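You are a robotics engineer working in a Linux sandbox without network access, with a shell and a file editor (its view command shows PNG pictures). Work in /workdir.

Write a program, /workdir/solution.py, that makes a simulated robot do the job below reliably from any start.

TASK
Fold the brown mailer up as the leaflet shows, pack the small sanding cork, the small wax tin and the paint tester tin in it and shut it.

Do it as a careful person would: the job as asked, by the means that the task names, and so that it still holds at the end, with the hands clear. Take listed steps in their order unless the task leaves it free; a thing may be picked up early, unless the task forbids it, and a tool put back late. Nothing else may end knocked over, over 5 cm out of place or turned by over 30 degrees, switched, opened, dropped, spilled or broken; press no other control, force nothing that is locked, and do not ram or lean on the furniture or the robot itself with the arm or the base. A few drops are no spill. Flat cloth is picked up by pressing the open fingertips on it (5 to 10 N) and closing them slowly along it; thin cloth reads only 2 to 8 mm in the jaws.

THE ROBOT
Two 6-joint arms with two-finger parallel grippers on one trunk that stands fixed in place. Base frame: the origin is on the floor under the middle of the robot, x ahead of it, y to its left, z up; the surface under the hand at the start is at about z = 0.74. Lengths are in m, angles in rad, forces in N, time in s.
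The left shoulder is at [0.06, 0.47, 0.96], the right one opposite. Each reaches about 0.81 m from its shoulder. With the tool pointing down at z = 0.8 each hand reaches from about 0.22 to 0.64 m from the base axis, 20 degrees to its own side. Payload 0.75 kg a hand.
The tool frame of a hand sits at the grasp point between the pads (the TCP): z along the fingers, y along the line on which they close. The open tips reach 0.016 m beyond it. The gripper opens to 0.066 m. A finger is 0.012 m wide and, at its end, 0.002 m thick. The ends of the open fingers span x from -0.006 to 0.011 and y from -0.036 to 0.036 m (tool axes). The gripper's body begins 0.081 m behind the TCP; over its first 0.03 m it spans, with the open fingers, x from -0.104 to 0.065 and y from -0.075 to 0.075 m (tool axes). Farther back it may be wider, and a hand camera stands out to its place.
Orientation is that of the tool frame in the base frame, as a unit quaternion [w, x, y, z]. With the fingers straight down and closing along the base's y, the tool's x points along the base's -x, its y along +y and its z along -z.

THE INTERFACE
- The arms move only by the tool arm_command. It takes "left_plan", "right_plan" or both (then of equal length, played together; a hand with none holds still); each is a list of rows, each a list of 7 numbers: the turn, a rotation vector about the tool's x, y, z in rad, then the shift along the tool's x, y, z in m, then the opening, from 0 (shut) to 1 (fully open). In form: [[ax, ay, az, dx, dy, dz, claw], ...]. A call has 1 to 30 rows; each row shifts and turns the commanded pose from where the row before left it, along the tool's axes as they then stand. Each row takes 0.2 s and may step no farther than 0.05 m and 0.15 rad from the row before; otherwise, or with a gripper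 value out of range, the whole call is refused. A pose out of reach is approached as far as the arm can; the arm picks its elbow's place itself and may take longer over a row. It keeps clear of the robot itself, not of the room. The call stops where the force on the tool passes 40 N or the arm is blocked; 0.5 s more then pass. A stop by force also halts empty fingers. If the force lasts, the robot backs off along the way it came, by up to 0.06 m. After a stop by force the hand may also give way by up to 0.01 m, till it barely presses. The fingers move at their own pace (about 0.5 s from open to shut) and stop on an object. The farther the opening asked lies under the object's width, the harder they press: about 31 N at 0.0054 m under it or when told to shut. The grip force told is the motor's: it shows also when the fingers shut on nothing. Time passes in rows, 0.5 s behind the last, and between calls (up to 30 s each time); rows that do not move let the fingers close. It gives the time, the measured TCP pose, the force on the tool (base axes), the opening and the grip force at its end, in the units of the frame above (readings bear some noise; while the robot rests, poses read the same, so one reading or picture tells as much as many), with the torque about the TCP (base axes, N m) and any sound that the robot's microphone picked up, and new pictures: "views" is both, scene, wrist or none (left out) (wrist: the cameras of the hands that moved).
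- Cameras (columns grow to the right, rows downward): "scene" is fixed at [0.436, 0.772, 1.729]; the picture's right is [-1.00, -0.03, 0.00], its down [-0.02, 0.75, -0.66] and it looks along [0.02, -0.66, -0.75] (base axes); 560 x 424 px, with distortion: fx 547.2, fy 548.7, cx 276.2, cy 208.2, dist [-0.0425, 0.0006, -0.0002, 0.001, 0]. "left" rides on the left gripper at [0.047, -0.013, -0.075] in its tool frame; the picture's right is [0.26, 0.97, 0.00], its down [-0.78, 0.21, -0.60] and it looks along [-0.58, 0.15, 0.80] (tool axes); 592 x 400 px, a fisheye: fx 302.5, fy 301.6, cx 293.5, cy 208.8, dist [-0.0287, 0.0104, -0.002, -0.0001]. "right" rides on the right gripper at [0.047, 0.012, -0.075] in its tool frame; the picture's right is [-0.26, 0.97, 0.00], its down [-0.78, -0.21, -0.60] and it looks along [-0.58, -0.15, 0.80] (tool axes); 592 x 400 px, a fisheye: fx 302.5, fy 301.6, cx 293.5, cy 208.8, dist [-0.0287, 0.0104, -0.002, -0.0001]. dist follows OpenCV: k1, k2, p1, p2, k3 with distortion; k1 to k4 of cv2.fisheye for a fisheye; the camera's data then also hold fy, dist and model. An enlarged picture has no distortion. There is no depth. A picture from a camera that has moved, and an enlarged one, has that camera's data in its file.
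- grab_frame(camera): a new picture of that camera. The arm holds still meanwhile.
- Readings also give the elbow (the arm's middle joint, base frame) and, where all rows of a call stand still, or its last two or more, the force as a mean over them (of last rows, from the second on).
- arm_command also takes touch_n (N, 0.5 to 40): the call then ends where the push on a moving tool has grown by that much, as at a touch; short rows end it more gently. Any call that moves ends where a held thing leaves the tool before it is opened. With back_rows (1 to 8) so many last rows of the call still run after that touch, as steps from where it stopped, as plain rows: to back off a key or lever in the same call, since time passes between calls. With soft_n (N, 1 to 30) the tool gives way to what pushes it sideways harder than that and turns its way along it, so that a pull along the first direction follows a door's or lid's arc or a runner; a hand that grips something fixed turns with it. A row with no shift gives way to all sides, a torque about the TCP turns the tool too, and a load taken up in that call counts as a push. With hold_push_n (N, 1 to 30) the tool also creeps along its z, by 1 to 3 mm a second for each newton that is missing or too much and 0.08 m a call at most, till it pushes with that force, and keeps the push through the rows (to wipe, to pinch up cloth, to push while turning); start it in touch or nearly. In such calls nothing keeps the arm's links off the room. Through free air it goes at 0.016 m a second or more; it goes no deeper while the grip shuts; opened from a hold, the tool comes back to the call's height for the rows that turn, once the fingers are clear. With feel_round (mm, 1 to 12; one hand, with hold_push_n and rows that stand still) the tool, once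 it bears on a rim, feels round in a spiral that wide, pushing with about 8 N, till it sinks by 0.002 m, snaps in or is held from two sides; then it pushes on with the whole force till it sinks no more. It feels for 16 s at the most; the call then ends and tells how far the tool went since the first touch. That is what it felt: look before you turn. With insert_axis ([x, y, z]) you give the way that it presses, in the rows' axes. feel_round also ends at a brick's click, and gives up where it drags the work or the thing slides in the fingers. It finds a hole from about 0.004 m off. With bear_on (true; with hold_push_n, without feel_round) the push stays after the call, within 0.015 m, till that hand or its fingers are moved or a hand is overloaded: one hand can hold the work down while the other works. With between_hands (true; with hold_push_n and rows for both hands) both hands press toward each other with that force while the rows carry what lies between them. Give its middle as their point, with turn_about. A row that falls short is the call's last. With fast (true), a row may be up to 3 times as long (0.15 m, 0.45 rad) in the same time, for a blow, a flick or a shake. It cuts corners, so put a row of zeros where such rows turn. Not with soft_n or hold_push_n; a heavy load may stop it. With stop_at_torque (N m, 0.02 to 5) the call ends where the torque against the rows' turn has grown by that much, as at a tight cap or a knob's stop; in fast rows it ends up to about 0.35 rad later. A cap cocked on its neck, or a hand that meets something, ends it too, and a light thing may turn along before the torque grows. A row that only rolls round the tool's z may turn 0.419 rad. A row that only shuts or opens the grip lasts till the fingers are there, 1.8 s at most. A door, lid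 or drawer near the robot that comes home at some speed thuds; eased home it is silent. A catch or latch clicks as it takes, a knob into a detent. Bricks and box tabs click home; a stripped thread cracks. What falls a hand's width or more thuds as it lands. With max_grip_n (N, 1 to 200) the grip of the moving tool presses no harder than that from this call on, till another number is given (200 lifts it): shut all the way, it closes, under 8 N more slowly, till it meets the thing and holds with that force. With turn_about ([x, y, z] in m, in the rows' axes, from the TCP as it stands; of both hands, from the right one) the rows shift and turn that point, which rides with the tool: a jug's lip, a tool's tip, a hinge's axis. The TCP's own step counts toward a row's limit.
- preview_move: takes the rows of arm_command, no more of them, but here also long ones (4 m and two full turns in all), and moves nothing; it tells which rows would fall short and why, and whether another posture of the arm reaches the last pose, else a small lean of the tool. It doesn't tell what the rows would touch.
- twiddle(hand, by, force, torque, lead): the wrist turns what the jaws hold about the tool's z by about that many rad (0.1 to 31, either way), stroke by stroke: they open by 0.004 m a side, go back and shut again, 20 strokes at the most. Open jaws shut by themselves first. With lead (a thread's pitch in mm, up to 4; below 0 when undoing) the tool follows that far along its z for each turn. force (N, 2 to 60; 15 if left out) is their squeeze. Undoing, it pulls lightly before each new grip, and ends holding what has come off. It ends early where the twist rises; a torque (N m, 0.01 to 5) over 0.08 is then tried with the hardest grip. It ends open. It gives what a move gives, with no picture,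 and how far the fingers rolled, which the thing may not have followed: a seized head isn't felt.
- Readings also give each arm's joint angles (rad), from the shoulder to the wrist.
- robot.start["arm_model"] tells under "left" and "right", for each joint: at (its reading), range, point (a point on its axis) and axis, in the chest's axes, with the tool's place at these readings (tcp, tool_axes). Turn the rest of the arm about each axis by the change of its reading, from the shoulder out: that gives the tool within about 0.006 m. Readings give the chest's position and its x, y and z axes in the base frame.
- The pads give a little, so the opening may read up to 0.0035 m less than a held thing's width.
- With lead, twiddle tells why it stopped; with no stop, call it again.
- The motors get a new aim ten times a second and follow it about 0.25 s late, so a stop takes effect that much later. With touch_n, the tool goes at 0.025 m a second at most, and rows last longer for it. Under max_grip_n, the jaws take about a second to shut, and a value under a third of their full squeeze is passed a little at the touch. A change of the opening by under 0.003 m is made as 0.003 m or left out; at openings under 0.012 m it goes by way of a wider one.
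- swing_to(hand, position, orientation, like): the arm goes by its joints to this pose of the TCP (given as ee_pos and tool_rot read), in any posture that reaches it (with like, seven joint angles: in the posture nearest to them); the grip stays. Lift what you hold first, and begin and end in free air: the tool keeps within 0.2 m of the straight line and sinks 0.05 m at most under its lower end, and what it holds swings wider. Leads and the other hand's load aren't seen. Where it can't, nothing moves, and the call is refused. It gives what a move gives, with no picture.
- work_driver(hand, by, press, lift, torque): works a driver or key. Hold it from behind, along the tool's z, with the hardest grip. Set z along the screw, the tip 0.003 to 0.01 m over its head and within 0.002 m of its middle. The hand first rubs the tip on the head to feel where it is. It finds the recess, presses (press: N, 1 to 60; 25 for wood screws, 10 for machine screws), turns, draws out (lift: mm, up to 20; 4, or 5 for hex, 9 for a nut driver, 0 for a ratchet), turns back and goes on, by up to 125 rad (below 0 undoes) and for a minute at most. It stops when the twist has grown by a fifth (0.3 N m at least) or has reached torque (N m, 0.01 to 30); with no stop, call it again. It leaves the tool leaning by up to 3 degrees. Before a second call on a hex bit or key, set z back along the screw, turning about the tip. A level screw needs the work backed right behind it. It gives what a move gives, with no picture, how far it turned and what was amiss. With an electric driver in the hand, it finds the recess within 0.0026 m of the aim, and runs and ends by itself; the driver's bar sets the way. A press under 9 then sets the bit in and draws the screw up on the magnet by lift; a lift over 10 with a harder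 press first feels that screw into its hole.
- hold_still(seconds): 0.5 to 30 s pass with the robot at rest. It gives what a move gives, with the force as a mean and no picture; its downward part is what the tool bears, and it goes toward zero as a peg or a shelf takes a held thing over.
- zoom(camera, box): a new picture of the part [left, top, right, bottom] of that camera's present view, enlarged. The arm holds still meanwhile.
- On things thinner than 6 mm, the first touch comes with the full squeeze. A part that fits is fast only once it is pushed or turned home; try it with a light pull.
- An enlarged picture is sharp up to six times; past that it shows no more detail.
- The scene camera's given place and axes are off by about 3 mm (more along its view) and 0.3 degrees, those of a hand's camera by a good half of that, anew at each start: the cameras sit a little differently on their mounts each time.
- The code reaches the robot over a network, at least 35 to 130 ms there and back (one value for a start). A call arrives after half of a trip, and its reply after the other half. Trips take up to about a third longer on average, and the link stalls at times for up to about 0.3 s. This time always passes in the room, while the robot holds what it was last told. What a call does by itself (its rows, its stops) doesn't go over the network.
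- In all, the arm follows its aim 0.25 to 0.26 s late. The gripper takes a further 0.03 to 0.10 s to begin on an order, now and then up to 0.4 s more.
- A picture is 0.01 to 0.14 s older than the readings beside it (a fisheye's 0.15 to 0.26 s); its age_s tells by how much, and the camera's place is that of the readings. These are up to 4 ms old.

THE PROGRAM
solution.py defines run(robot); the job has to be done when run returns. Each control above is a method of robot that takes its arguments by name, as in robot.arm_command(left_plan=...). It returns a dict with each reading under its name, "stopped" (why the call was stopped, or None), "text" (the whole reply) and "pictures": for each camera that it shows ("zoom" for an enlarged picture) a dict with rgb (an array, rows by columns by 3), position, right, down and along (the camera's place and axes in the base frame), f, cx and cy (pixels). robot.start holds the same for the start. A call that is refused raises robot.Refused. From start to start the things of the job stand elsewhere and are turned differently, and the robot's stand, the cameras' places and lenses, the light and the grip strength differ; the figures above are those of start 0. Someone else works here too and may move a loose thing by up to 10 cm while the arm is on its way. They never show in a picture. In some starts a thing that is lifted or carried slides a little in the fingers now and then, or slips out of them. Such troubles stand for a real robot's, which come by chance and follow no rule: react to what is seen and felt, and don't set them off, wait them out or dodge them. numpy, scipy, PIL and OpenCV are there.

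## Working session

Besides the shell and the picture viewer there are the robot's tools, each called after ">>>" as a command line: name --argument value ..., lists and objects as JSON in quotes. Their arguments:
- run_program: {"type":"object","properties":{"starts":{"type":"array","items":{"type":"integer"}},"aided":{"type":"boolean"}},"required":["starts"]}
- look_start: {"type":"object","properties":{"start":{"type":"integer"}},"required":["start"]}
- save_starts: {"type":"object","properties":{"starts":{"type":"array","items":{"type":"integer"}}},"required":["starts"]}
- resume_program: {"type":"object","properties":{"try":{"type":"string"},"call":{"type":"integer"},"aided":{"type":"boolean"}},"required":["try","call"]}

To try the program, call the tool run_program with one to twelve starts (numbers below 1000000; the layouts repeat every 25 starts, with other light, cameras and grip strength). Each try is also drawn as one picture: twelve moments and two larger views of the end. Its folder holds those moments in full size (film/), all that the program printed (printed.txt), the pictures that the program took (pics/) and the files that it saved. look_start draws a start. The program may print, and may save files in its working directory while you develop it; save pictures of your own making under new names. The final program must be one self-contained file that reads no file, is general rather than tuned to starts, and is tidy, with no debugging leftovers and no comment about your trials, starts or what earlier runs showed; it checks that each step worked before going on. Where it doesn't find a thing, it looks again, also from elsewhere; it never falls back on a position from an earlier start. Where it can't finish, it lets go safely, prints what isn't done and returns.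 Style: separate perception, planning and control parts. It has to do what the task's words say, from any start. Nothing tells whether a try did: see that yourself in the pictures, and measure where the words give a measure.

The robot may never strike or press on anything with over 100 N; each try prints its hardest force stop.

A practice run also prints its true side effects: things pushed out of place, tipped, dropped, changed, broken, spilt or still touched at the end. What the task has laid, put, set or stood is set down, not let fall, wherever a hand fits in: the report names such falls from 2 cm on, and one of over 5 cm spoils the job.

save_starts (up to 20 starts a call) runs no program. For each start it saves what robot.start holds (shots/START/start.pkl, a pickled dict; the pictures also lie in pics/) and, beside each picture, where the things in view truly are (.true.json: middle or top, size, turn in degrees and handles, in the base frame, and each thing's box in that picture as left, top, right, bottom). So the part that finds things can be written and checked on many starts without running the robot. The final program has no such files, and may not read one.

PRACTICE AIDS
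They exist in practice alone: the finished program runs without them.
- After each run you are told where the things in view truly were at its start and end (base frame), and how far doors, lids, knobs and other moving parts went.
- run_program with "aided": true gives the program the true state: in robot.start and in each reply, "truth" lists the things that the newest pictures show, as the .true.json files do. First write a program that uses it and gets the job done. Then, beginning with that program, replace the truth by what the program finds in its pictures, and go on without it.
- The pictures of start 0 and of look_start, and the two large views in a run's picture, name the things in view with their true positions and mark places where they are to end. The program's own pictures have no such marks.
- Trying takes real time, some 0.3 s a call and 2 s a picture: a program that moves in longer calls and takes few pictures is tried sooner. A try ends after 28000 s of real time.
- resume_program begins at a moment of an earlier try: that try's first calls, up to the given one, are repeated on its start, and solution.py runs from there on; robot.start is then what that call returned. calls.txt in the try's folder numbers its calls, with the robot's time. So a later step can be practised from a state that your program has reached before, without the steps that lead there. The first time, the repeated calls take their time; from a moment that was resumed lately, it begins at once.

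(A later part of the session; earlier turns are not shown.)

```bash
cd /workdir && sed -n 420,470p src/c_percept.py && cat src/d_plan.py
```

```text
    brown, red = (sample(hue, pixels) for hue in view.hues)
    colour = usable.astype(np.float32)
    for value, (low, high) in ((brown, thing.brownness), (red - 0.35 * brown, thing.redness)):
        colour *= (low < value) & (value < high)
    edges = edge_field([np.log(sample(c, pixels) + 30) for c in np.moveaxis(view.colours, -1, 0)], least_slope * step, 0.8) * usable
    across = np.arange(-(44 // step), 44 // step + 1) * step
    x, y = np.meshgrid(across, across, indexing="ij")
    matches = []
    for yaw in [0] if thing.is_round else yaws:
        beyond = np.hypot(x, y) - thing.radius if thing.is_round else np.maximum(
            np.abs(x * cosd(yaw) + y * sind(yaw)) - thing.length / 2, np.abs(y * cosd(yaw) - x * sind(yaw)) - thing.width / 2)
        top = np.clip(0.5 - beyond / step / 2, 0, 1)
        rim = edge_field([top], 2.0, 0.1)
        outline = sum(cv2.filter2D(e, -1, r) for e, r in zip(edges, rim)) / np.hypot(*rim).sum()
        filling = cv2.filter2D(colour, -1, top / top.sum())
        best = np.unravel_index((outline * (0.3 + filling)).argmax(), outline.shape)
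        matches.append((on_table(*grid[best][:2], yaw), outline[best], filling[best]))
    return max(matches, key=lambda match: match[1] * (0.3 + match[2]))


def find_thing(thing, view):
    """Where a thing seems to lie, or None; and whether it is seen well enough to be sure."""
    rough = place_of(match_top(thing, view, table_grid((190, -450), (720, 680), 2.0, thing.height + 1), range(0, 180, 10), 0.04)[0])
    grid = table_grid(rough[:2] - 50, rough[:2] + 50, 0.8, thing.height + 1)
    place, outline, filling = match_top(thing, view, grid, rough[2] + np.arange(-8, 9, 2), 0.05)
    if outline > 0.55 and filling > 0.35:
        return place, pixels_per_mm(view, place[:3, 3]) > 0.45
    return place if outline > 0.38 and filling > 0.45 else None, False


def bare_spots(view, spots):
    """Those of the spots round which nothing is seen to lie on the table."""
    around = table_grid((-48, -48), (49, 49), 4.0, -TABLE_Z)
    bare = []
    for spot in spots:
        points = apply(spot, around)
        pixels = view.project(points)
        slope = np.hypot(*np.gradient(np.log(sample(view.colours[..., 2], pixels) + 30)))
        seen = view.shows(pixels, 12) & ~view.behind_robot(points) & (np.linalg.norm(around, axis=-1) < 50)
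        if np.sum((slope > 0.2) & (cv2.erode(seen.astype(np.uint8), np.ones((5, 5))) > 0)) < 8:
            bare.append(spot)
    return bare


# ======================================================================================
# Planning. Strokes are lists of steps for the left hand in the mailer's frame; the right hand
# mirrors them. `end` is BACK or FRONT.
# ======================================================================================

WIDE = 62.0
SKIN = CARD / 2 + 1.0  # from the middle of the card to the middle of a fingertip that touches it
NEAR_BENCH = on_table(305, 0, 0)  # where both hands can work on the mailer while its lid lies flat
BENCH = on_table(428, 0, 0)  # and once the lid is up
SIDE_BENCH = {side: on_table(425, -33 * side, 0) for side in SIDES}
PACKING_BENCH = on_table(420, 42, 0)  # where the left hand reaches down into the box
NIP_FORCE = 7.0
TABLE_EDGE = 285.0  # from here on there is table under a fingertip


def hand(point, tilt, roll, opening=0.0, jaw=0):
    """The step that puts a fingertip (`jaw` +1 or -1), or the middle between both, at `point`.

    The hand leans outward by `tilt`. At `roll` 0 the jaw +1 lies toward the lid and the hand's camera
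    outward; at 90 that jaw lies outward and the camera toward the front.
    """
    upright = np.array([[0, 1.0, 0], [1, 0, 0], [0, 0, -1]])
    R = turn(EX, -tilt) @ turn(EZ, roll) @ upright
    return Step(pose(R, point - R @ (TIP + jaw * (opening / 2 + 1) * EY)), opening)


def pinch(folds, name, point, toward, face=1, opening=0.0, jaw=0):
    """Jaws round a panel, the fingertips at its `point` and pointing `toward` a heading, both as it lay flat.

    With `face` 1 the jaw +1 is on the panel's outside. With a `jaw` given, that one touches the panel.
    """
    z, y = np.array([cosd(toward), sind(toward), 0]), -face * EZ
    R = np.stack([np.cross(y, z), y, z], 1)
    touching = TIP + jaw * max(opening - CARD, 0) / 2 * EY
    return Step(Mailer(None, folds).placement(name) @ pose(R, [*point, CARD / 2] - R @ touching), opening)


def backed_off(step, distance):
    return step.moved(-distance * step.pose[:3, 2])


# ---- looking


def aimed(tips, target, roll):
    """Open jaws at `tips`, with the hand's camera looking past them at `target` (base frame)."""
    ray = unit(np.subtract(target, tips))
    R = turn(EZ, heading(ray) + 90) @ hand(np.zeros(3), np.degrees(np.arccos(-ray[2])), roll).pose[:3, :3] @ turn(EY, 26)
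    return Step(pose(R, tips - R @ TIP), FULL_OPENING)


LOOKOUTS = [hand(np.array(tips), 19, roll, FULL_OPENING).placed(BENCH)
            for tips, roll in (((-35, 205, 175), 0), ((-110, 200, 210), 25), ((25, 240, 240), -10))]
ASIDE = hand(np.array([-70, 340, 200]), 19, 0, FULL_OPENING).placed(BENCH)


def calibration_views(side, frame, extra_height):
    """Looks at the blank from postures that differ in every joint."""
    target = apply(frame, [50, 0, 0]) * [1, side, 1]
    origin = np.array([0, max(target[1] * 0.7, -70), TABLE_Z + extra_height])
    views = (((430, 230, 100), 0), ((440, 120, 130), -85), ((370, 30, 150), -40), ((290, 60, 140), 30), ((330, 190, 110), 85))
    steps = [aimed(origin + tips, target, roll).mirrored(side) for tips, roll in views]
    return [step for step in steps if reaches(side, [step, step])]


def looking_down(side, point, height=170.0):
    way = (shoulder(side) - point) * [1, 1, 0]
    tips = point + height * (unit(way) * np.interp(np.linalg.norm(way), [300, 700], [0.18, 1.15]) + EZ)
    return aimed(tips * [1, side, 1], point * [1, side, 1], 0).mirrored(side)


def close_view(point, blocks):
    """A list with the side and the step from which a hand best sees a point on the table; it may be empty."""
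    sides = sorted(SIDES, key=lambda side: -side * (point[1] + 100))
    views = [(side, looking_down(side, point, height)) for height in (125, 170, 230) for side in sides]
    return [(side, step) for side, step in views if reaches(side, [step, step]) and hand_gap(step, blocks + FIXED_BLOCKS) > 15][:1]


def search_views(near, blocks):
    """Sides and steps from which the hands see all of the table in reach; the nearest first."""
    aims = [(side, np.array([x, y, TABLE_Z])) for side, x, y in (
        (LEFT, 440, 100), (LEFT, 480, 240), (LEFT, 320, 200), (LEFT, 560, -120), (LEFT, 360, 400), (LEFT, 440, 440),
        (RIGHT, 280, -120), (RIGHT, 600, 40), (RIGHT, 480, -80), (RIGHT, 420, -280))]
    aims.sort(key=lambda aim: np.linalg.norm(aim[1] - near) - 100 * aim[0])
    return [(side, step) for side, point in aims if hand_gap(step := looking_down(side, point), blocks) > 15]


# ---- holding and moving the mailer


def floor_hold():
    return hand([-16, 56, 0], 53, 0, 36).resting_at(CARD).pushing(-20 * EZ)


def flap_hold():
    return hand([0, 140, 0], 45, 0, 60).resting_at(CARD).pushing(-14 * EZ)


def rim_hold(force=15.0):
    """Both fingertips on top of a finished side wall, clear of the way of the lid's wing."""
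    step = hand([-10, 0, 0], 58, 0, 50).resting_at(WALL + CARD)
    return step.moved((HALF_WIDTH - 2.8 - step.lowest[1]) * EY).pushing([0, -force / 5, -force])


def front_hold(folds):
    """A grip on the front wall: as it is taken, and with the wall set upright."""
    leaning, upright = (pinch({"front": wall}, "front", (-88, 35), -32, -1) for wall in (folds["front"], 89.5))
    return upright.placed_like(leaning), upright


def back_ear_hold(folds):
    """A grip on a back ear that keeps the back wall from leaning out under the lid's weight."""
    ear = "back ear", LEFT
    return [flap_held(folds | {"back": wall}, ear, folds[ear]) for wall in (folds["back"], 86)]


def is_near(frame, target, way=15.0, angle=5.0):
    change = inverse(target) @ frame
    return np.hypot(*change[:2, 3]) < way and abs(heading(change[:3, 0])) < angle


def dragging(side, name, frames):
    """Steps (base frame) in which a hand presses on the middle of a flat panel and takes it along; or None."""
    middle = np.array([*(PANELS[name].polygon.min(0) + PANELS[name].polygon.max(0)) / 2, CARD])
    points, halfway = np.array([apply(frame, middle) for frame in frames]), frames[len(frames) // 2]
    if points[:, 0].min() < TABLE_EDGE:
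        return None
    pushes = 3 * unit(np.diff(points, axis=0, prepend=points[:1])) - 6 * EZ
    to_shoulder = heading(apply(inverse(halfway), shoulder(side)) - middle) - 90 * side
    for tilt, swing in ((28, 15), (45, 45), (8, 20), (45, 15), (45, -15)):
        step = hand(np.zeros(3), tilt, 0, 20).mirrored(side).placed(pose(turn(EZ, to_shoulder - side * swing), middle))
        steps = [step.resting_at(CARD).placed(frame).pushing(push) for frame, push in zip(frames, pushes)]
        whole = [backed_off(steps[0], 80)] + steps + [backed_off(steps[-1], 80)]
        if reaches(side, whole) and min(hand_gap(s, [STAND]) for s in whole) > 8:
            return steps
    return None


def drag(mailer, target):
    """For each hand that takes part, steps (base frame) that drag the mailer toward `target`; and where it gets to.

    It takes two hands, far apart, to turn it; while much of the turn is left, they keep it farther from the robot.
    """
    level = [name for name, T in zip(PANELS, mailer.placements())
             if T[2, 2] > cosd(6) and np.ptp(PANELS[name].polygon, axis=0).prod() > 5000]
    start, change = place_of(mailer.frame), place_of(target) - place_of(mailer.frame)
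    change[2] = wrap(change[2])

    def course(way, turning):
        whole = change + np.interp((1 - turning) * abs(change[2]), [10, 60], [0, 65]) * EX
        return [on_table(*start + s * whole * [way, way, turning]) for s in np.linspace(0, 1, 7)]

    for frames in (course(*shares) for shares in ((1, 1), (1, 0.6), (0.7, 0.7), (0.7, 0.35), (0.4, 0.3))):
        ways = [[way for name in level if (way := dragging(side, name, frames))] for side in SIDES]
        options = [(abs(apart - 260) - min(gap, 60), {LEFT: left, RIGHT: right}) for left, right in product(*ways)
                   if (apart := np.linalg.norm(left[0].lowest - right[0].lowest)) > 200
                   and (gap := min(map(arms_gap, left, right))) > 25]
        if options:
            return min(options, key=lambda option: option[0])[1], frames[-1]
    frames = course(1, 0)
    for side, name in product(SIDES, level):
        if way := dragging(side, name, frames):
            return {side: way}, frames[-1]
    raise Trouble("the mailer lies out of reach")


def reaches(side, steps):
    """Whether an arm can go through these steps (base frame) without a twirl of its wrist."""
    joints = [solve_arm(side, blend(a.pose, b.pose, s), 0.03) for a, b in zip(steps, steps[1:]) for s in (0, 0.33, 0.67, 1)]
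    return all(q is not None and q[4] > 0.2 for q in joints) and np.abs(np.diff(joints, axis=0)).max() < 1.5


# ---- lifting flaps off the table


def at_edge(point, tilt=5.0):
    return hand(point, tilt, 90, WIDE, 1)


def nip_arc(start, radius, top):
    """A fingertip that presses against a flap's cut edge carries it up by friction."""
    return [at_edge(start + radius * np.array([0, cosd(a) - 1, sind(a)]), 5 - a / 4)
            .pushing([0, -NIP_FORCE * cosd(a), -NIP_FORCE * sind(a)]) for a in np.linspace(0, top, 5)[1:]]


# ---- front and back wall


def ear_held_low(end, wall, ear=50.0, opening=0.0):
    name = EAR_AT[end], LEFT
    return pinch({WALL_AT[end]: wall, name: ear}, name, (end * 92, 94), -118 if end == BACK else -70, 1, opening, 1)


def under_ear(end):
    """The outer jaw slides under a raised ear as a wedge, and the jaws shut on it."""
    slide = [hand([end * u, v, z], 58, 90, WIDE, 1) for u, v, z in ((82, 146, 12), (82, 141, 3), (84, 124, 3), (90, 102, 5))]
    return slide + [ear_held_low(end, 0, 45, WIDE)] + [ear_held_low(end, 0, 50, w) for w in (50, 40, 30, 20, 10, 0, 0)]


def wall_raised(end, angles):
    return [ear_held_low(end, a, np.interp(a, [0, 60, 80], [50, 40, 30] if end == BACK else [50, 48, 48])) for a in angles]


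def wall_led(end, wall, ear=None):
    """A grip on an ear by which its wall can be bent right over: the ear is turned so that the hand stays aloft."""
    name = EAR_AT[end], LEFT
    if ear is None:
        ear = np.interp(wall, [60, 80, 105, 135], [25, 12, -15, -20])
    toward = -128 if end == BACK else np.interp(wall, [30, 70], [-56, -52])
    return pinch({WALL_AT[end]: wall, name: ear}, name, (end * 90, 106), toward, -end)


def wall_gripped(end, wall, ear):
    return wall_led(end, wall, max(ear, 50 - wall)).placed_like(wall_led(end, wall, ear))


def wall_overbent(end, mailer):
    """Steps (base frame) in which the right hand bends a wall over, and steps that bring it back and onto the bench."""
    halfway = on_table(380, 0, 12) if end == BACK else shifted(BENCH, 12 * EX)

    def led(frame, *angles):
        return wall_led(end, *angles).mirrored(RIGHT).placed(frame)

    over = [led(blend(mailer.frame, halfway, np.interp(angle, [60, 120], [0, 1])), angle)
            for angle in np.linspace(mailer.folds[WALL_AT[end]], 146, 11)[1:]]
    back = [led(halfway, *angles) for angles in ((130,), (118,), (105,), (94, -10), (84, -4))]
    return over, back + [led(BENCH, 84, 2 * end)]


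# ---- ears, wings and tuck flap


class Flap(NamedTuple):
    """How a free flap is gripped to turn it, and how the jaws come at it to crimp its crease."""

    grip: tuple
    toward: tuple  # at the start, the middle and the end of the turn
    face: int
    crimp_toward: float = 0.0
    crimp_radius: float = 0.0
    crimp_force: float = 0.0


FLAPS = {
    ("back ear", LEFT): Flap((85, 111), (-135, -144, -136), 1, -120, 24, 1.5),
    ("front ear", LEFT): Flap((-88, 108), (-16,) * 3, -1, -53, 24, 1.5),
    ("wing", LEFT): Flap((167, 106), (-150,) * 3, 1, -120, 34, 2.5),
    "tuck": Flap((246, 57), (-105,) * 3, -1),
}


def flap_held(folds, name, angle):
    flap = FLAPS[name]
    return pinch(folds | {name: angle}, name, flap.grip, np.interp(angle, [0, 55, 120], flap.toward), flap.face)


def propped(folds, share=1.0):
    """The folds with the front and back wall set nearly upright, or a share of the way there."""
    return folds | {wall: folds[wall] + share * max(84 - folds[wall], 0) for wall in WALL_AT.values()}


def flap_turned(folds, name, low, top):
    return [flap_held(propped(folds, s), name, low + s * (top - low)) for s in np.linspace(0, 1, 7)]


def crimp(folds, name):
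    """One jaw sweeps a flap round from behind; then both press it down on the panel that bears it."""
    panel, flap = PANELS[name], FLAPS[name]
    foot, radius = panel.hinge + flap.grip[0] * EX, flap.crimp_radius

    def sweep(angle):
        height = radius * sind(angle) - SKIN * cosd(angle)
        opening = height + np.interp(angle, [102, 125], [10, 2.3])
        point = foot + (radius * cosd(angle) + SKIN * sind(angle)) * panel.outward
        step = pinch({}, "floor", point[:2], flap.crimp_toward, flap.face, opening).moved((height - opening / 2 - 1) * EZ)
        push = -flap.crimp_force * np.clip((angle - folds[name]) / 50, 0, 1) * panel.outward
        upright, leaning = (step.pushing(push).placed(Mailer(None, propped(folds, share)).placement(panel.parent))
                            for share in (1, np.interp(angle, [102, 140], [0, 1])))
        return upright.placed_like(leaning).pushing(upright.push)

    return [sweep(angle) for angle in (*np.linspace(min(folds[name] - 30, 60), 102, 5), 122, 140, 157, 172)]


# ---- side walls


def on_inner(outer, top, inner):
    """Where (v, z) a fingertip touches the outside of the inner wall."""
    mailer = Mailer(None, {("outer", LEFT): outer, ("top", LEFT): top, ("inner", LEFT): inner})
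    return apply(mailer.placement(("inner", LEFT)), [0, INNER_V + 20, -1])[1:]


def side_lift(mailer, side):
    """How high the free edge of a side stands."""
    return apply(mailer.placement(("inner", side)), [0, side * INNER_END_V, 0])[2]


def side_raised():
    """The outer jaw slides under the inner wall, raises the side and lays the inner wall level."""

    def outer_jaw(place, lean):
        point = np.array([-15.0, *place])
        return hand(point, 58 - lean / 3, 90, WIDE, 1).placed(turn_about(point, EY, -lean))

    slide = [outer_jaw(place, 0) for place in ((222, 12), (217, 3), (195, 3), (172, 4))]
    return slide + [outer_jaw(on_inner(*folds), folds[0] / 9) for folds in (
        (10, 12, 12), (30, 10, 10), (50, 10, 10), (70, 12, 12), (90, 16, 14), (91, 32, 18), (91, 48, 22), (91, 62, 26))]


def astride(place, tilt, opening, jaw):
    """The jaws on either side of a side wall, with the inner (+1) or outer (-1) fingertip at `place` (v, z)."""
    point = np.array([-18.0, *place])
    return hand(point, tilt, -90, opening, jaw).placed(turn_about(point, EY, -7))


def side_pinched(height, opening):
    return astride((HALF_WIDTH + SKIN, height), 0, opening, -1)


def side_rolled():
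    """Strokes in which the jaws stand a side up, tip its inner wall into the box and go down wide on either side of it."""
    strokes = (((83, 38, 40, 55), (43, 39, 40, 55), (15, 40, 38, 54)), ((4, 43, 27, 43),), ((0, 47, 14, 32),),
               ((0, 42, 6, 26),), ((0, 34, 2, 26), (0, 24, 0, 30), (0, 18, 0, 33), (0, 10, 0, 35)))
    return [[astride((HALF_WIDTH + SKIN + 1 + out, z), tilt, opening, -1) for out, z, tilt, opening in stroke] for stroke in strokes]


def side_gathered():
    return [side_pinched(10, opening) for opening in (29, 23, 17, 9.6)]


def side_rubbed():
    """The jaws close lightly and rub the inner wall down, so that its tabs sink into their slots."""
    return [side_pinched(15, 9.6)] * 4 + [side_pinched(2, 9.6)]


def side_eased():
    return [side_pinched(height, 14) for height in (10, 15, 15)]


def side_released():
    return [side_pinched(15, 10).opened(22), astride((85, 76), 14, 0, 1).opened(22)]


# ---- lid


def lid_led(lid, tuck, reach=30.0):
    """One fingertip on the outside of the lid and one on that of the tuck flap, `reach` from their crease."""
    mailer = Mailer(None, {"back": 90, "lid": lid, "tuck": tuck})
    on_lid = apply(mailer.placement("lid"), [TUCK_U - 20, 0, -0.5])
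    on_tuck = apply(mailer.placement("tuck"), [TUCK_U + reach, 0, -0.5])
    lean = np.interp(lid, [0, 60], [62, 9])
    y = unit(on_lid - on_tuck)
    z = cosd(lean) * np.cross(EY, y) - sind(lean) * EY
    R = np.stack([np.cross(y, z), y, z], 1)
    return Step(pose(R, (on_lid + on_tuck) / 2 - R @ (TIP + 5 * EX)), np.linalg.norm(on_lid - on_tuck))


def lid_pressed(lid, opening=0.0):
    point = apply(Mailer(None, {"back": 90, "lid": lid}).placement("lid"), [TUCK_U - 18, 0, -1])
    return hand(point, 11, 0, opening, 1)


def lid_tucked(lid, tuck):
    """Brings the lid down while it curls the tuck flap in, until that is behind the front wall."""
    stages = [(20, 58), (32, 78), (42, 98), (50, 114), (62, 116), (68, 112, 26), (73, 108, 22)]
    return ([lid_led(lid, tuck - 10, 25)] + [lid_led(max(a, lid), max(b, tuck), *reach) for a, b, *reach in stages]
            + [lid_led(74, 60, 20), lid_pressed(76, 20)])


# ---- things


class Berth(NamedTuple):
    """Where a thing is set down in the box, how the hand leans meanwhile, and how far it is then pushed outward."""

    u: float
    v: float
    yaw: float
    tilt: float
    outward: float


BERTHS = {CORK: Berth(2, -28, 0, 16, 24), WAX: Berth(-17, 24, 0, 5, 26), PAINT: Berth(23, 9, -20, 27, 0)}
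PARKING_YAW = 60.0
PARKING = [on_table(x, y, PARKING_YAW) for x in range(330, 451, 20) for y in range(400, 526, 25)]
HANDOVER = [on_table(x, y, 40) for x in range(320, 421, 25) for y in range(20, 146, 25)]
LOW_CARRY, HIGH_CARRY = 38.0, 80.0
REACHING_LEANS = [(0, 0), (-15, 0), (-30, 0), (-42, 0), (-47, 1), (-47, -1)]


def at_thing(yaw, tilt, askew=0):
    """Jaws round a thing, in its frame. The hand leans back from the heading `yaw` by `tilt`, and to one side if `askew`."""
    R = turn(EZ, yaw + 14 * askew) @ turn(EX, -13 * askew) @ turn(EY, -tilt) @ turn(EX, 180)
    return Step(pose(R, -R @ TIP), 0.0).resting_at(6 + 3 * abs(askew))


def thing_block(thing, place):
    return block(place, (-thing.length / 2, -thing.width / 2, 0), (thing.length / 2, thing.width / 2, thing.height))


def in_the_way(place):
    """Whether a thing lies where the blank or the hands will pass while the mailer is folded."""
    return place[1, 3] < 370


def in_the_box(place, mailer):
    return np.all(np.abs(apply(inverse(mailer.frame), place[:3, 3])) < [HALF_DEPTH, HALF_WIDTH, WALL / 2])


def grasps(thing, place, side, leans, blocks):
    """The ways for a hand to take a thing, best first, as steps in the thing's frame."""
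    options = []
    for tilt, askew in leans:
        for yaw in range(0, 360, 15 if thing.is_round else 180):
            grasp = at_thing(yaw, tilt, askew)
            step = grasp.placed(place).opened(FULL_OPENING)
            if reaches(side, [hovering(step), step, step.moved(LOW_CARRY * EZ)]):
                twist = abs(wrap(heading(step.pose[:3, 0]) - PARKING_YAW))
                options.append((abs(tilt) / 15 + 3 * abs(askew) + twist / 500 + max(10 - hand_gap(step, blocks + [STAND]), 0), grasp))
    return [grasp for _, grasp in sorted(options, key=lambda option: option[0])]


def hovering(step):
    return backed_off(step, 65).opened(FULL_OPENING)


def transfer(thing, place, side, spots, blocks):
    """Steps (base frame) that take a thing from its place to the first of the `spots` that will do; or None."""
    for grasp in grasps(thing, place, side, REACHING_LEANS, blocks):
        start = grasp.placed(place)
        for spot in spots:
            ends = [grasp.placed(spot @ pose(turn(EZ, yaw))) for yaw in range(0, 360, 45 if thing.is_round else 180)]
            for end in sorted(ends, key=lambda step: -step.pose[:3, 1] @ start.pose[:3, 1]):
                steps = [start, start.moved(LOW_CARRY * EZ), end.moved(LOW_CARRY * EZ), end]
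                if hand_gap(end.opened(FULL_OPENING), blocks + [STAND]) > 5 and reaches(side, steps):
                    return steps
    return None


def stowing(thing, place, frame, blocks):
    """Steps (base frame) in which the left hand takes a thing from its place to its berth in the box; or None."""
    berth = BERTHS[thing]
    end = at_thing(berth.yaw, berth.tilt).moved([berth.u, berth.v, CARD])
    beside = end.moved([-15 - berth.u, 155 - berth.v, 0])
    lift, way = HIGH_CARRY, [end.moved([-20 * sind(berth.tilt), 0, HIGH_CARRY]), end]
    if apply(inverse(frame), place[:3, 3])[1] > 155:
        lift, way = LOW_CARRY, [beside.moved(LOW_CARRY * EZ), beside.moved(HIGH_CARRY * EZ)] + way
    for grasp in grasps(thing, place, LEFT, [(berth.tilt, 0)], blocks):
        steps = [grasp.placed(place), grasp.placed(place).moved(lift * EZ)] + [step.placed(frame) for step in way]
        if reaches(LEFT, steps):
            return steps
    return None


def pushed_out(step, berth):
    """The inner finger pushes a thing toward the side wall, while the hand leans away from that wall."""
    sign = np.sign(berth.v)
    inner_tip = apply(step.pose, TIP) - sign * step.opening / 2 * EY
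    return step.placed(turn_about(inner_tip, EX, sign * berth.outward * 0.75)).moved(sign * berth.outward * EY)
```

```bash
cd /workdir && cat src/d_room.py src/e_control.py
```

```text
# ---- finding a way through free air


def _hand_shape():
    """Spheres (x, y, z, radius) that cover the hand, and for each the jaw that it rides on."""
    finger = [(3, 1.5, 13, 4.5), (2, 3.5, 4, 7), (1, 7, -8, 10), (-1, 11, -22, 14),
              (-9, 14, -40, 13), (9, 14, -40, 13), (-14, 16, -62, 15), (14, 16, -62, 15)]
    spheres = [(x, jaw * y, z, r, jaw) for jaw in (1, -1) for x, y, z, r in finger]
    spheres += [(0, y, -88, 22, 0) for y in range(-60, 61, 24)] + [(0, 0, z, 36, 0) for z in (-120, -155, -195)]
    spheres += [(52, y, -81, 17, 0) for y in (-12, 12)] + [(-90, 0, -118, 35, 0), (-45, 0, -112, 18, 0)]
    return np.array(spheres, float)


HAND_SPHERES = _hand_shape()
FOREARM_SPHERES = np.array([60.0, 120.0, 180.0, 240.0])
ARM_RADII = np.r_[HAND_SPHERES[:, 3], np.full(len(FOREARM_SPHERES), 40.0)]


def hand_spheres(step):
    return apply(step.pose, HAND_SPHERES[:, :3] + np.outer(HAND_SPHERES[:, 4], step.opening / 2 * EY))


def arm_spheres(linkage, q, opening):
    axes, points, T = _links(linkage.side, q + linkage.offsets)
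    return apply(linkage.base, np.vstack([hand_spheres(Step(T, opening)), points[3] - np.outer(FOREARM_SPHERES, axes[3])]))


def arms_gap(left, right):
    """How near the arms come to each other with the hands at these steps."""
    a, b = (arm_spheres(Linkage(side, None), solve_arm(side, step.pose), step.opening) for side, step in zip(SIDES, (left, right)))
    return (cdist(a, b) - ARM_RADII - ARM_RADII[:, None]).min()


def hand_gap(step, blocks):
    centres = hand_spheres(step)
    beyond = [np.maximum(np.abs(apply(inverse(frame), centres)) - half, 0) for frame, half in blocks]
    return min(((np.linalg.norm(b, axis=1) - HAND_SPHERES[:, 3]).min() for b in beyond), default=np.inf)


def block(frame, low, high):
    """An obstacle: the pose of its middle and its half sizes."""
    low, high = np.array(low, float), np.array(high, float)
    return frame @ pose(p=(low + high) / 2), (high - low) / 2


def mailer_blocks(mailer):
    return [block(mailer.frame @ mailer.placement(name), [*panel.polygon.min(0), 0], [*panel.polygon.max(0), CARD])
            for name, panel in PANELS.items()]


TABLE = block(np.eye(4), (-500, -1500, 0), (1500, 1500, TABLE_Z))
STAND = block(np.eye(4), (-200, -700, 770), (195, 700, 848))  # the robot's own
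BACK_OF_TABLE = block(np.eye(4), (660, -1500, 0), (1500, 1500, TABLE_Z + 300))
FIXED_BLOCKS = [TABLE, STAND, BACK_OF_TABLE]


class Room:
    """What one arm has to keep clear of."""

    def __init__(self, linkage, opening, blocks, other_arm):
        self.linkage, self.opening, self.other_arm = linkage, opening, other_arm
        self.into = np.array([inverse(frame) for frame, _ in FIXED_BLOCKS + blocks])
        self.half = np.array([half for _, half in FIXED_BLOCKS + blocks])

    def gaps(self, way):
        """For each posture, how far the arm is from each fixed block, from the loose ones and from the other arm."""
        centres = np.array([arm_spheres(self.linkage, q, self.opening) for q in way])
        local = (centres.reshape(-1, 3) @ self.into[:, :3, :3].reshape(-1, 3).T).reshape(*centres.shape[:2], -1, 3)
        beyond = np.maximum(np.abs(local + self.into[:, :3, 3]) - self.half, 0)
        to_fixed, to_loose = np.hsplit((np.sqrt((beyond**2).sum(3)) - ARM_RADII[:, None]).min(1), [len(FIXED_BLOCKS)])
        to_arm = (cdist(centres.reshape(-1, 3), self.other_arm) - ARM_RADII).min(1).reshape(len(way), -1) - ARM_RADII
        return np.c_[to_fixed, to_loose.min(1, initial=1e3), to_arm.min(1)]

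    def way(self, start, goal, wanted=20.0):
        """Joint angles, row by row, from `start` to `goal`: a short way that keeps its distance."""
        end_gaps = self.gaps([start, goal])

        def judge(vias):
            way = joint_rows([start, *vias, goal])
            rows = np.arange(len(way))[:, None]
            due = np.minimum(wanted, np.minimum(end_gaps[0] + 3 * rows, end_gaps[1] + 3 * rows[::-1]))
            gaps = self.gaps(way)
            lack = np.maximum(due - gaps, 0)
            blocked = np.any(gaps < np.minimum(end_gaps.min(0) - 3, 2))
            return len(way) + (lack**2).sum() / 10 + 50 * blocked, lack.max(), blocked, vias

        best = judge([])
        rng = np.random.default_rng(0)
        for attempt in range(400):
            if best[1] < 4 and not best[2] and (attempt == 0 or attempt > 80):
                break
            if attempt % 2 and len(best[3]):
                vias = best[3] + rng.normal(0, 0.06, (2, 6))
            else:
                vias = np.linspace(start, goal, 6)[[1, 4]] + rng.normal(0, 0.2, (2, 6)) - [0, 0.15, 0, 0, 0, 0]
            best = min(best, judge(np.clip(vias, TRAVEL_LOW, TRAVEL_HIGH)), key=lambda verdict: verdict[0])
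        if best[2]:
            raise Trouble(f"there is no free way for the {NAME[self.linkage.side]} hand")
        return joint_rows([start, *best[3], goal])


TRAVEL_LOW, TRAVEL_HIGH = JOINT_LOW + 0.2, JOINT_HIGH - [0.2, 0.05, 0.05, 0.2, 0.2, 0.2]


def joint_rows(corners):
    rows = [corners[0]]
    for a, b in zip(corners, corners[1:]):
        rows += list(np.linspace(a, b, 2 + int((np.abs(b - a) * [18, 18, 14, 8, 9, 7]).max()))[1:])
    return np.array(rows)


# ======================================================================================
# Control
# ======================================================================================


class Servo:
    """How far a command must lead the soft, sticky joints. A Kalman filter refines it in free air.

    The state: the error of the reckoned command pose, then for each joint a factor on its friction,
    a factor on its sag, and a drifting remainder.
    """

    FRICTION = np.array([2.0, 1.3, 3.0, 2.0, 4.0, 2.0]) / 1000
    FRICTION_PER_LEVER = np.array([0.0, 2.75, 1.3, 3.0, 3.0, 0.0]) / 1e5
    SAG_PER_LEVER = np.array([0.0, 4.35, 2.4, 8.0, 8.0, 0.0]) / 1e5
    STIFFNESS = np.array([70.0, 300.0, 250.0, 20.0, 100.0, 10.0]) * 1000  # N mm per rad
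    NOISE = np.repeat([0.7, 0.004], 3)
    DRIFT = np.repeat([0.0, 0.0, 0.0, 0.0004], 6)

    def __init__(self, side, q):
        self.side = side
        self.factors = np.repeat([1.0, 1.0, 0.0], 6)
        self.covariance = np.diag(np.repeat([0.0, 0.2, 0.2, 0.001], 6) ** 2)
        self.restart(q)

    def restart(self, q):
        """Takes the pose at `q` as a rough guess of the robot's present command."""
        self.aim, self.sense, self.strain = q, np.zeros(6), np.zeros(6)
        self.command = forward(self.side, q)
        self.anchor = self.command[:3, 3]
        self.covariance[:6], self.covariance[:, :6] = 0.0, 0.0
        self.covariance[:6, :6] = np.diag(np.repeat([6.0, 0.025], 3) ** 2)

    def _lead_terms(self):
        lever = jacobian(self.side, self.aim, [0, 0, -130])[2]
        friction = self.sense * (self.FRICTION + self.FRICTION_PER_LEVER * np.abs(lever))
        return np.hstack([np.diag(friction), np.diag(self.SAG_PER_LEVER * lever), np.eye(6)])

    def command_for(self, aim, push):
        strain = jacobian(self.side, aim)[:3].T @ push / self.STIFFNESS
        self.sense = np.clip(self.sense + (aim - self.aim + 0.15 * (strain - self.strain)) / 0.0006, -1, 1)
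        self.aim, self.strain = aim, strain
        return forward(self.side, aim + self._lead_terms() @ self.factors + strain)

    def learn(self, q):
        """Takes in where the joints came to rest after a move through free air."""
        J = jacobian(self.side, q)
        spread = np.eye(6)
        spread[:3, 3:] = np.cross(np.eye(3), apply(self.command, TIP) - self.anchor).T
        H = np.hstack([spread, -J @ self._lead_terms()])
        P = self.covariance + np.diag(self.DRIFT**2)
        S = H @ P @ H.T + np.diag(self.NOISE**2)
        surprise = J @ (q - self.aim)
        if surprise @ np.linalg.solve(S, surprise) > 60:
            self.covariance = P + np.diag((3 * self.DRIFT) ** 2)
            return
        gain = np.linalg.solve(S, H @ P).T
        change = gain @ surprise
        self.covariance = P - gain @ S @ gain.T
        self.factors += change[6:]
        self.command = shifted(nudge(change) @ shifted(self.command, -self.anchor), self.anchor)


class Arm:
    """One arm: its readings, its calibration and the step that it was last sent to."""

    def __init__(self, side, reply):
        self.side = side
        self.read(reply)
        self.linkage = Linkage(side, inverse(forward(side, self.q)) @ View.reported_frame(reply["pictures"][NAME[side]]))
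        self.servo = Servo(side, self.q)
        self.opening, self.push = self.width, np.zeros(3)

    def read(self, reply):
        name, s = NAME[self.side], -self.side
        q = np.array(reply[name + "_joint angles"])[[0, 1, 3, 4, 5, 6]] * [s, 1, 1, s, 1, s]
        missing = 1000 * np.array(reply[name + "_ee_pos"]) - forward(self.side, q)[:3, 3]
        self.q = q + np.linalg.pinv(jacobian(self.side, q, np.zeros(3))[:3]) @ missing
        self.width = 1000 * reply[name + "_width"]
        self.force = np.array(reply[name + "_ft_force"])

    @property
    def pose(self):
        return self.linkage.tool(self.q)

    @property
    def goal(self):
        return Step(self.linkage.tool(self.servo.aim), self.opening, self.push)

    @property
    def spheres(self):
        return arm_spheres(self.linkage, self.q, self.width)

    @property
    def miss(self):
        """From where the fingertips were sent to where they are."""
        return apply(self.pose, TIP) - apply(self.goal.pose, TIP)

    def command_for(self, step):
        self.opening, self.push = step.opening, step.push
        return self.servo.command_for(self.linkage.joints(step.pose), step.push)

    def row_to(self, command):
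        change = inverse(self.servo.command) @ command
        self.servo.command = command
        claw = np.clip(self.opening / FULL_OPENING, 0, 1)
        return [float(x) for x in (*rotvec(change[:3, :3]), *change[:3, 3] / 1000, claw)]

    def stopped(self):
        """A stop leaves the arm at rest where it is, under a command that has to be guessed anew."""
        self.servo.restart(self.q)
        self.servo.command = self.servo.command_for(self.q, np.zeros(3))
        self.push = np.zeros(3)


def rows_between(A, B, speed, turn_speed=0.13):
    way = np.linalg.norm(apply(B, TIP) - apply(A, TIP))
    angle = np.linalg.norm(rotvec(A[:3, :3].T @ B[:3, :3]))
    return max(1, int(np.ceil(max(way / speed, angle / turn_speed))))


class Rig:
    """Moves the hands along true poses, given in the base frame."""

    def __init__(self, robot):
        self.robot = robot
        self.arms = {side: Arm(side, robot.start) for side in SIDES}
        self.clicks = 0
        self.scene = View(robot.start["pictures"]["scene"])
        self.whites = {}
        self.calibration = Calibration({side: arm.linkage for side, arm in self.arms.items()}, self.scene.frame)

    def calibrate(self, calibration):
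        self.calibration, self.scene.frame = calibration, calibration.scene
        for side, arm in self.arms.items():
            arm.linkage = calibration.arms[side]

    def move(self, side, steps, speed=12.0, free=False, carrying=False):
        self.follow({side: steps}, speed, free, carrying)

    def follow(self, paths, speed=12.0, free=False, carrying=False):
        """Takes each hand in `paths` straight from step to step, all in time; `speed` is in mm a row.

        `free` says that the hands touch nothing at the end.
        """
        dense = {side: [self.arms[side].goal] for side in paths}
        for steps in zip(*paths.values()):
            legs = [(dense[side][-1], step) for side, step in zip(paths, steps)]
            rows = max(rows_between(a.pose, b.pose, speed) for a, b in legs)
            for side, (a, b) in zip(paths, legs):
                dense[side] += [a.toward(b, (i + 1) / rows) for i in range(rows)]
        self._play({side: steps[1:] for side, steps in dense.items()}, free, carrying)

    def travel(self, side, step, blocks, carrying=False):
        """Takes a hand through free air to its step, round the `blocks` and the other arm."""
        arm, other = self.arms[side], self.arms[-side]
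        if np.allclose(step.pose, arm.goal.pose, atol=1e-3) and step.opening == arm.opening:
            return
        room = Room(arm.linkage, max(step.opening, arm.width), blocks, other.spheres)
        way = room.way(arm.servo.aim, arm.linkage.joints(step.pose))
        self._play({side: [Step(arm.linkage.tool(q), step.opening) for q in way[1:]]}, True, carrying)

    def wait(self, seconds):
        self._read(self.robot.hold_still(seconds=seconds))

    def hand_view(self, side):
        return self._view(self.robot.grab_frame(camera=NAME[side])["pictures"][NAME[side]], side, self.arms[side].q)

    def scene_view(self, point, radius):
        """The scene camera's view, enlarged to show what lies within `radius` of a point."""
        scene = self.scene
        half = radius * scene.focal / np.linalg.norm(point - scene.frame[:3, 3]) * [1, 0.75]
        corners = np.clip(scene.project(point) + [-half, half], 0, scene.rgb.shape[1::-1])
        reply = self.robot.zoom(camera="scene", box=[int(c) for c in corners.ravel()])
        return self._view(reply["pictures"]["zoom"], None, None)

    def _view(self, picture, side, q):
        spheres = {arm.side: arm.spheres for arm in self.arms.values()}
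        view = View(picture, self.calibration.camera(side, q), self.whites.get(side), spheres, side, q)
        self.whites[side] = view.white
        return view

    def _play(self, paths, free, carrying):
        arms = [self.arms[side] for side in paths]
        for arm in arms:
            for step in paths[arm.side]:
                arm.linkage.joints(step.pose)
        plans, step_of_row = {arm.side: [] for arm in arms}, []
        for number, steps in enumerate(zip(*paths.values())):
            aims = [arm.servo.aim for arm in arms]
            legs = [(arm.servo.command, arm.command_for(step)) for arm, step in zip(arms, steps)]
            swing = np.abs(np.subtract(aims, [arm.servo.aim for arm in arms])).max()
            rows = max(1 + int(swing / 0.25), *(rows_between(A, B, 45.0, 0.148) for A, B in legs))
            step_of_row += [number] * rows
            for arm, (A, B) in zip(arms, legs):
                plans[arm.side] += [arm.row_to(blend(A, B, (i + 1) / rows)) for i in range(rows)]
        for first in range(0, len(step_of_row), 30):
            reply = self.robot.arm_command(**{NAME[side] + "_plan": plan[first:first + 30] for side, plan in plans.items()})
            self._read(reply)
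            why = reply["stopped"] or (re.search("from this posture|out of reach", reply["text"]) and "the arm could not follow")
            if why:
                rest = {side: [arm.goal] * (step_of_row[-1] + 1) for side, arm in self.arms.items()} | paths
                for arm in self.arms.values():
                    arm.stopped()
                # Card that slides through loose jaws is reported as a lost load, too.
                if "left the tool" not in why or carrying:
                    raise Trouble(why)
                reached = step_of_row[first + int(re.search(r"row (\d+)", why)[1]) - 1]
                return self._play({side: steps[reached:] for side, steps in rest.items()}, False, carrying)
        if free:
            for arm in arms:
                arm.servo.learn(arm.q)

    def _read(self, reply):
        self.clicks += str(reply.get("heard")).count("click")
        for arm in self.arms.values():
            arm.read(reply)
```

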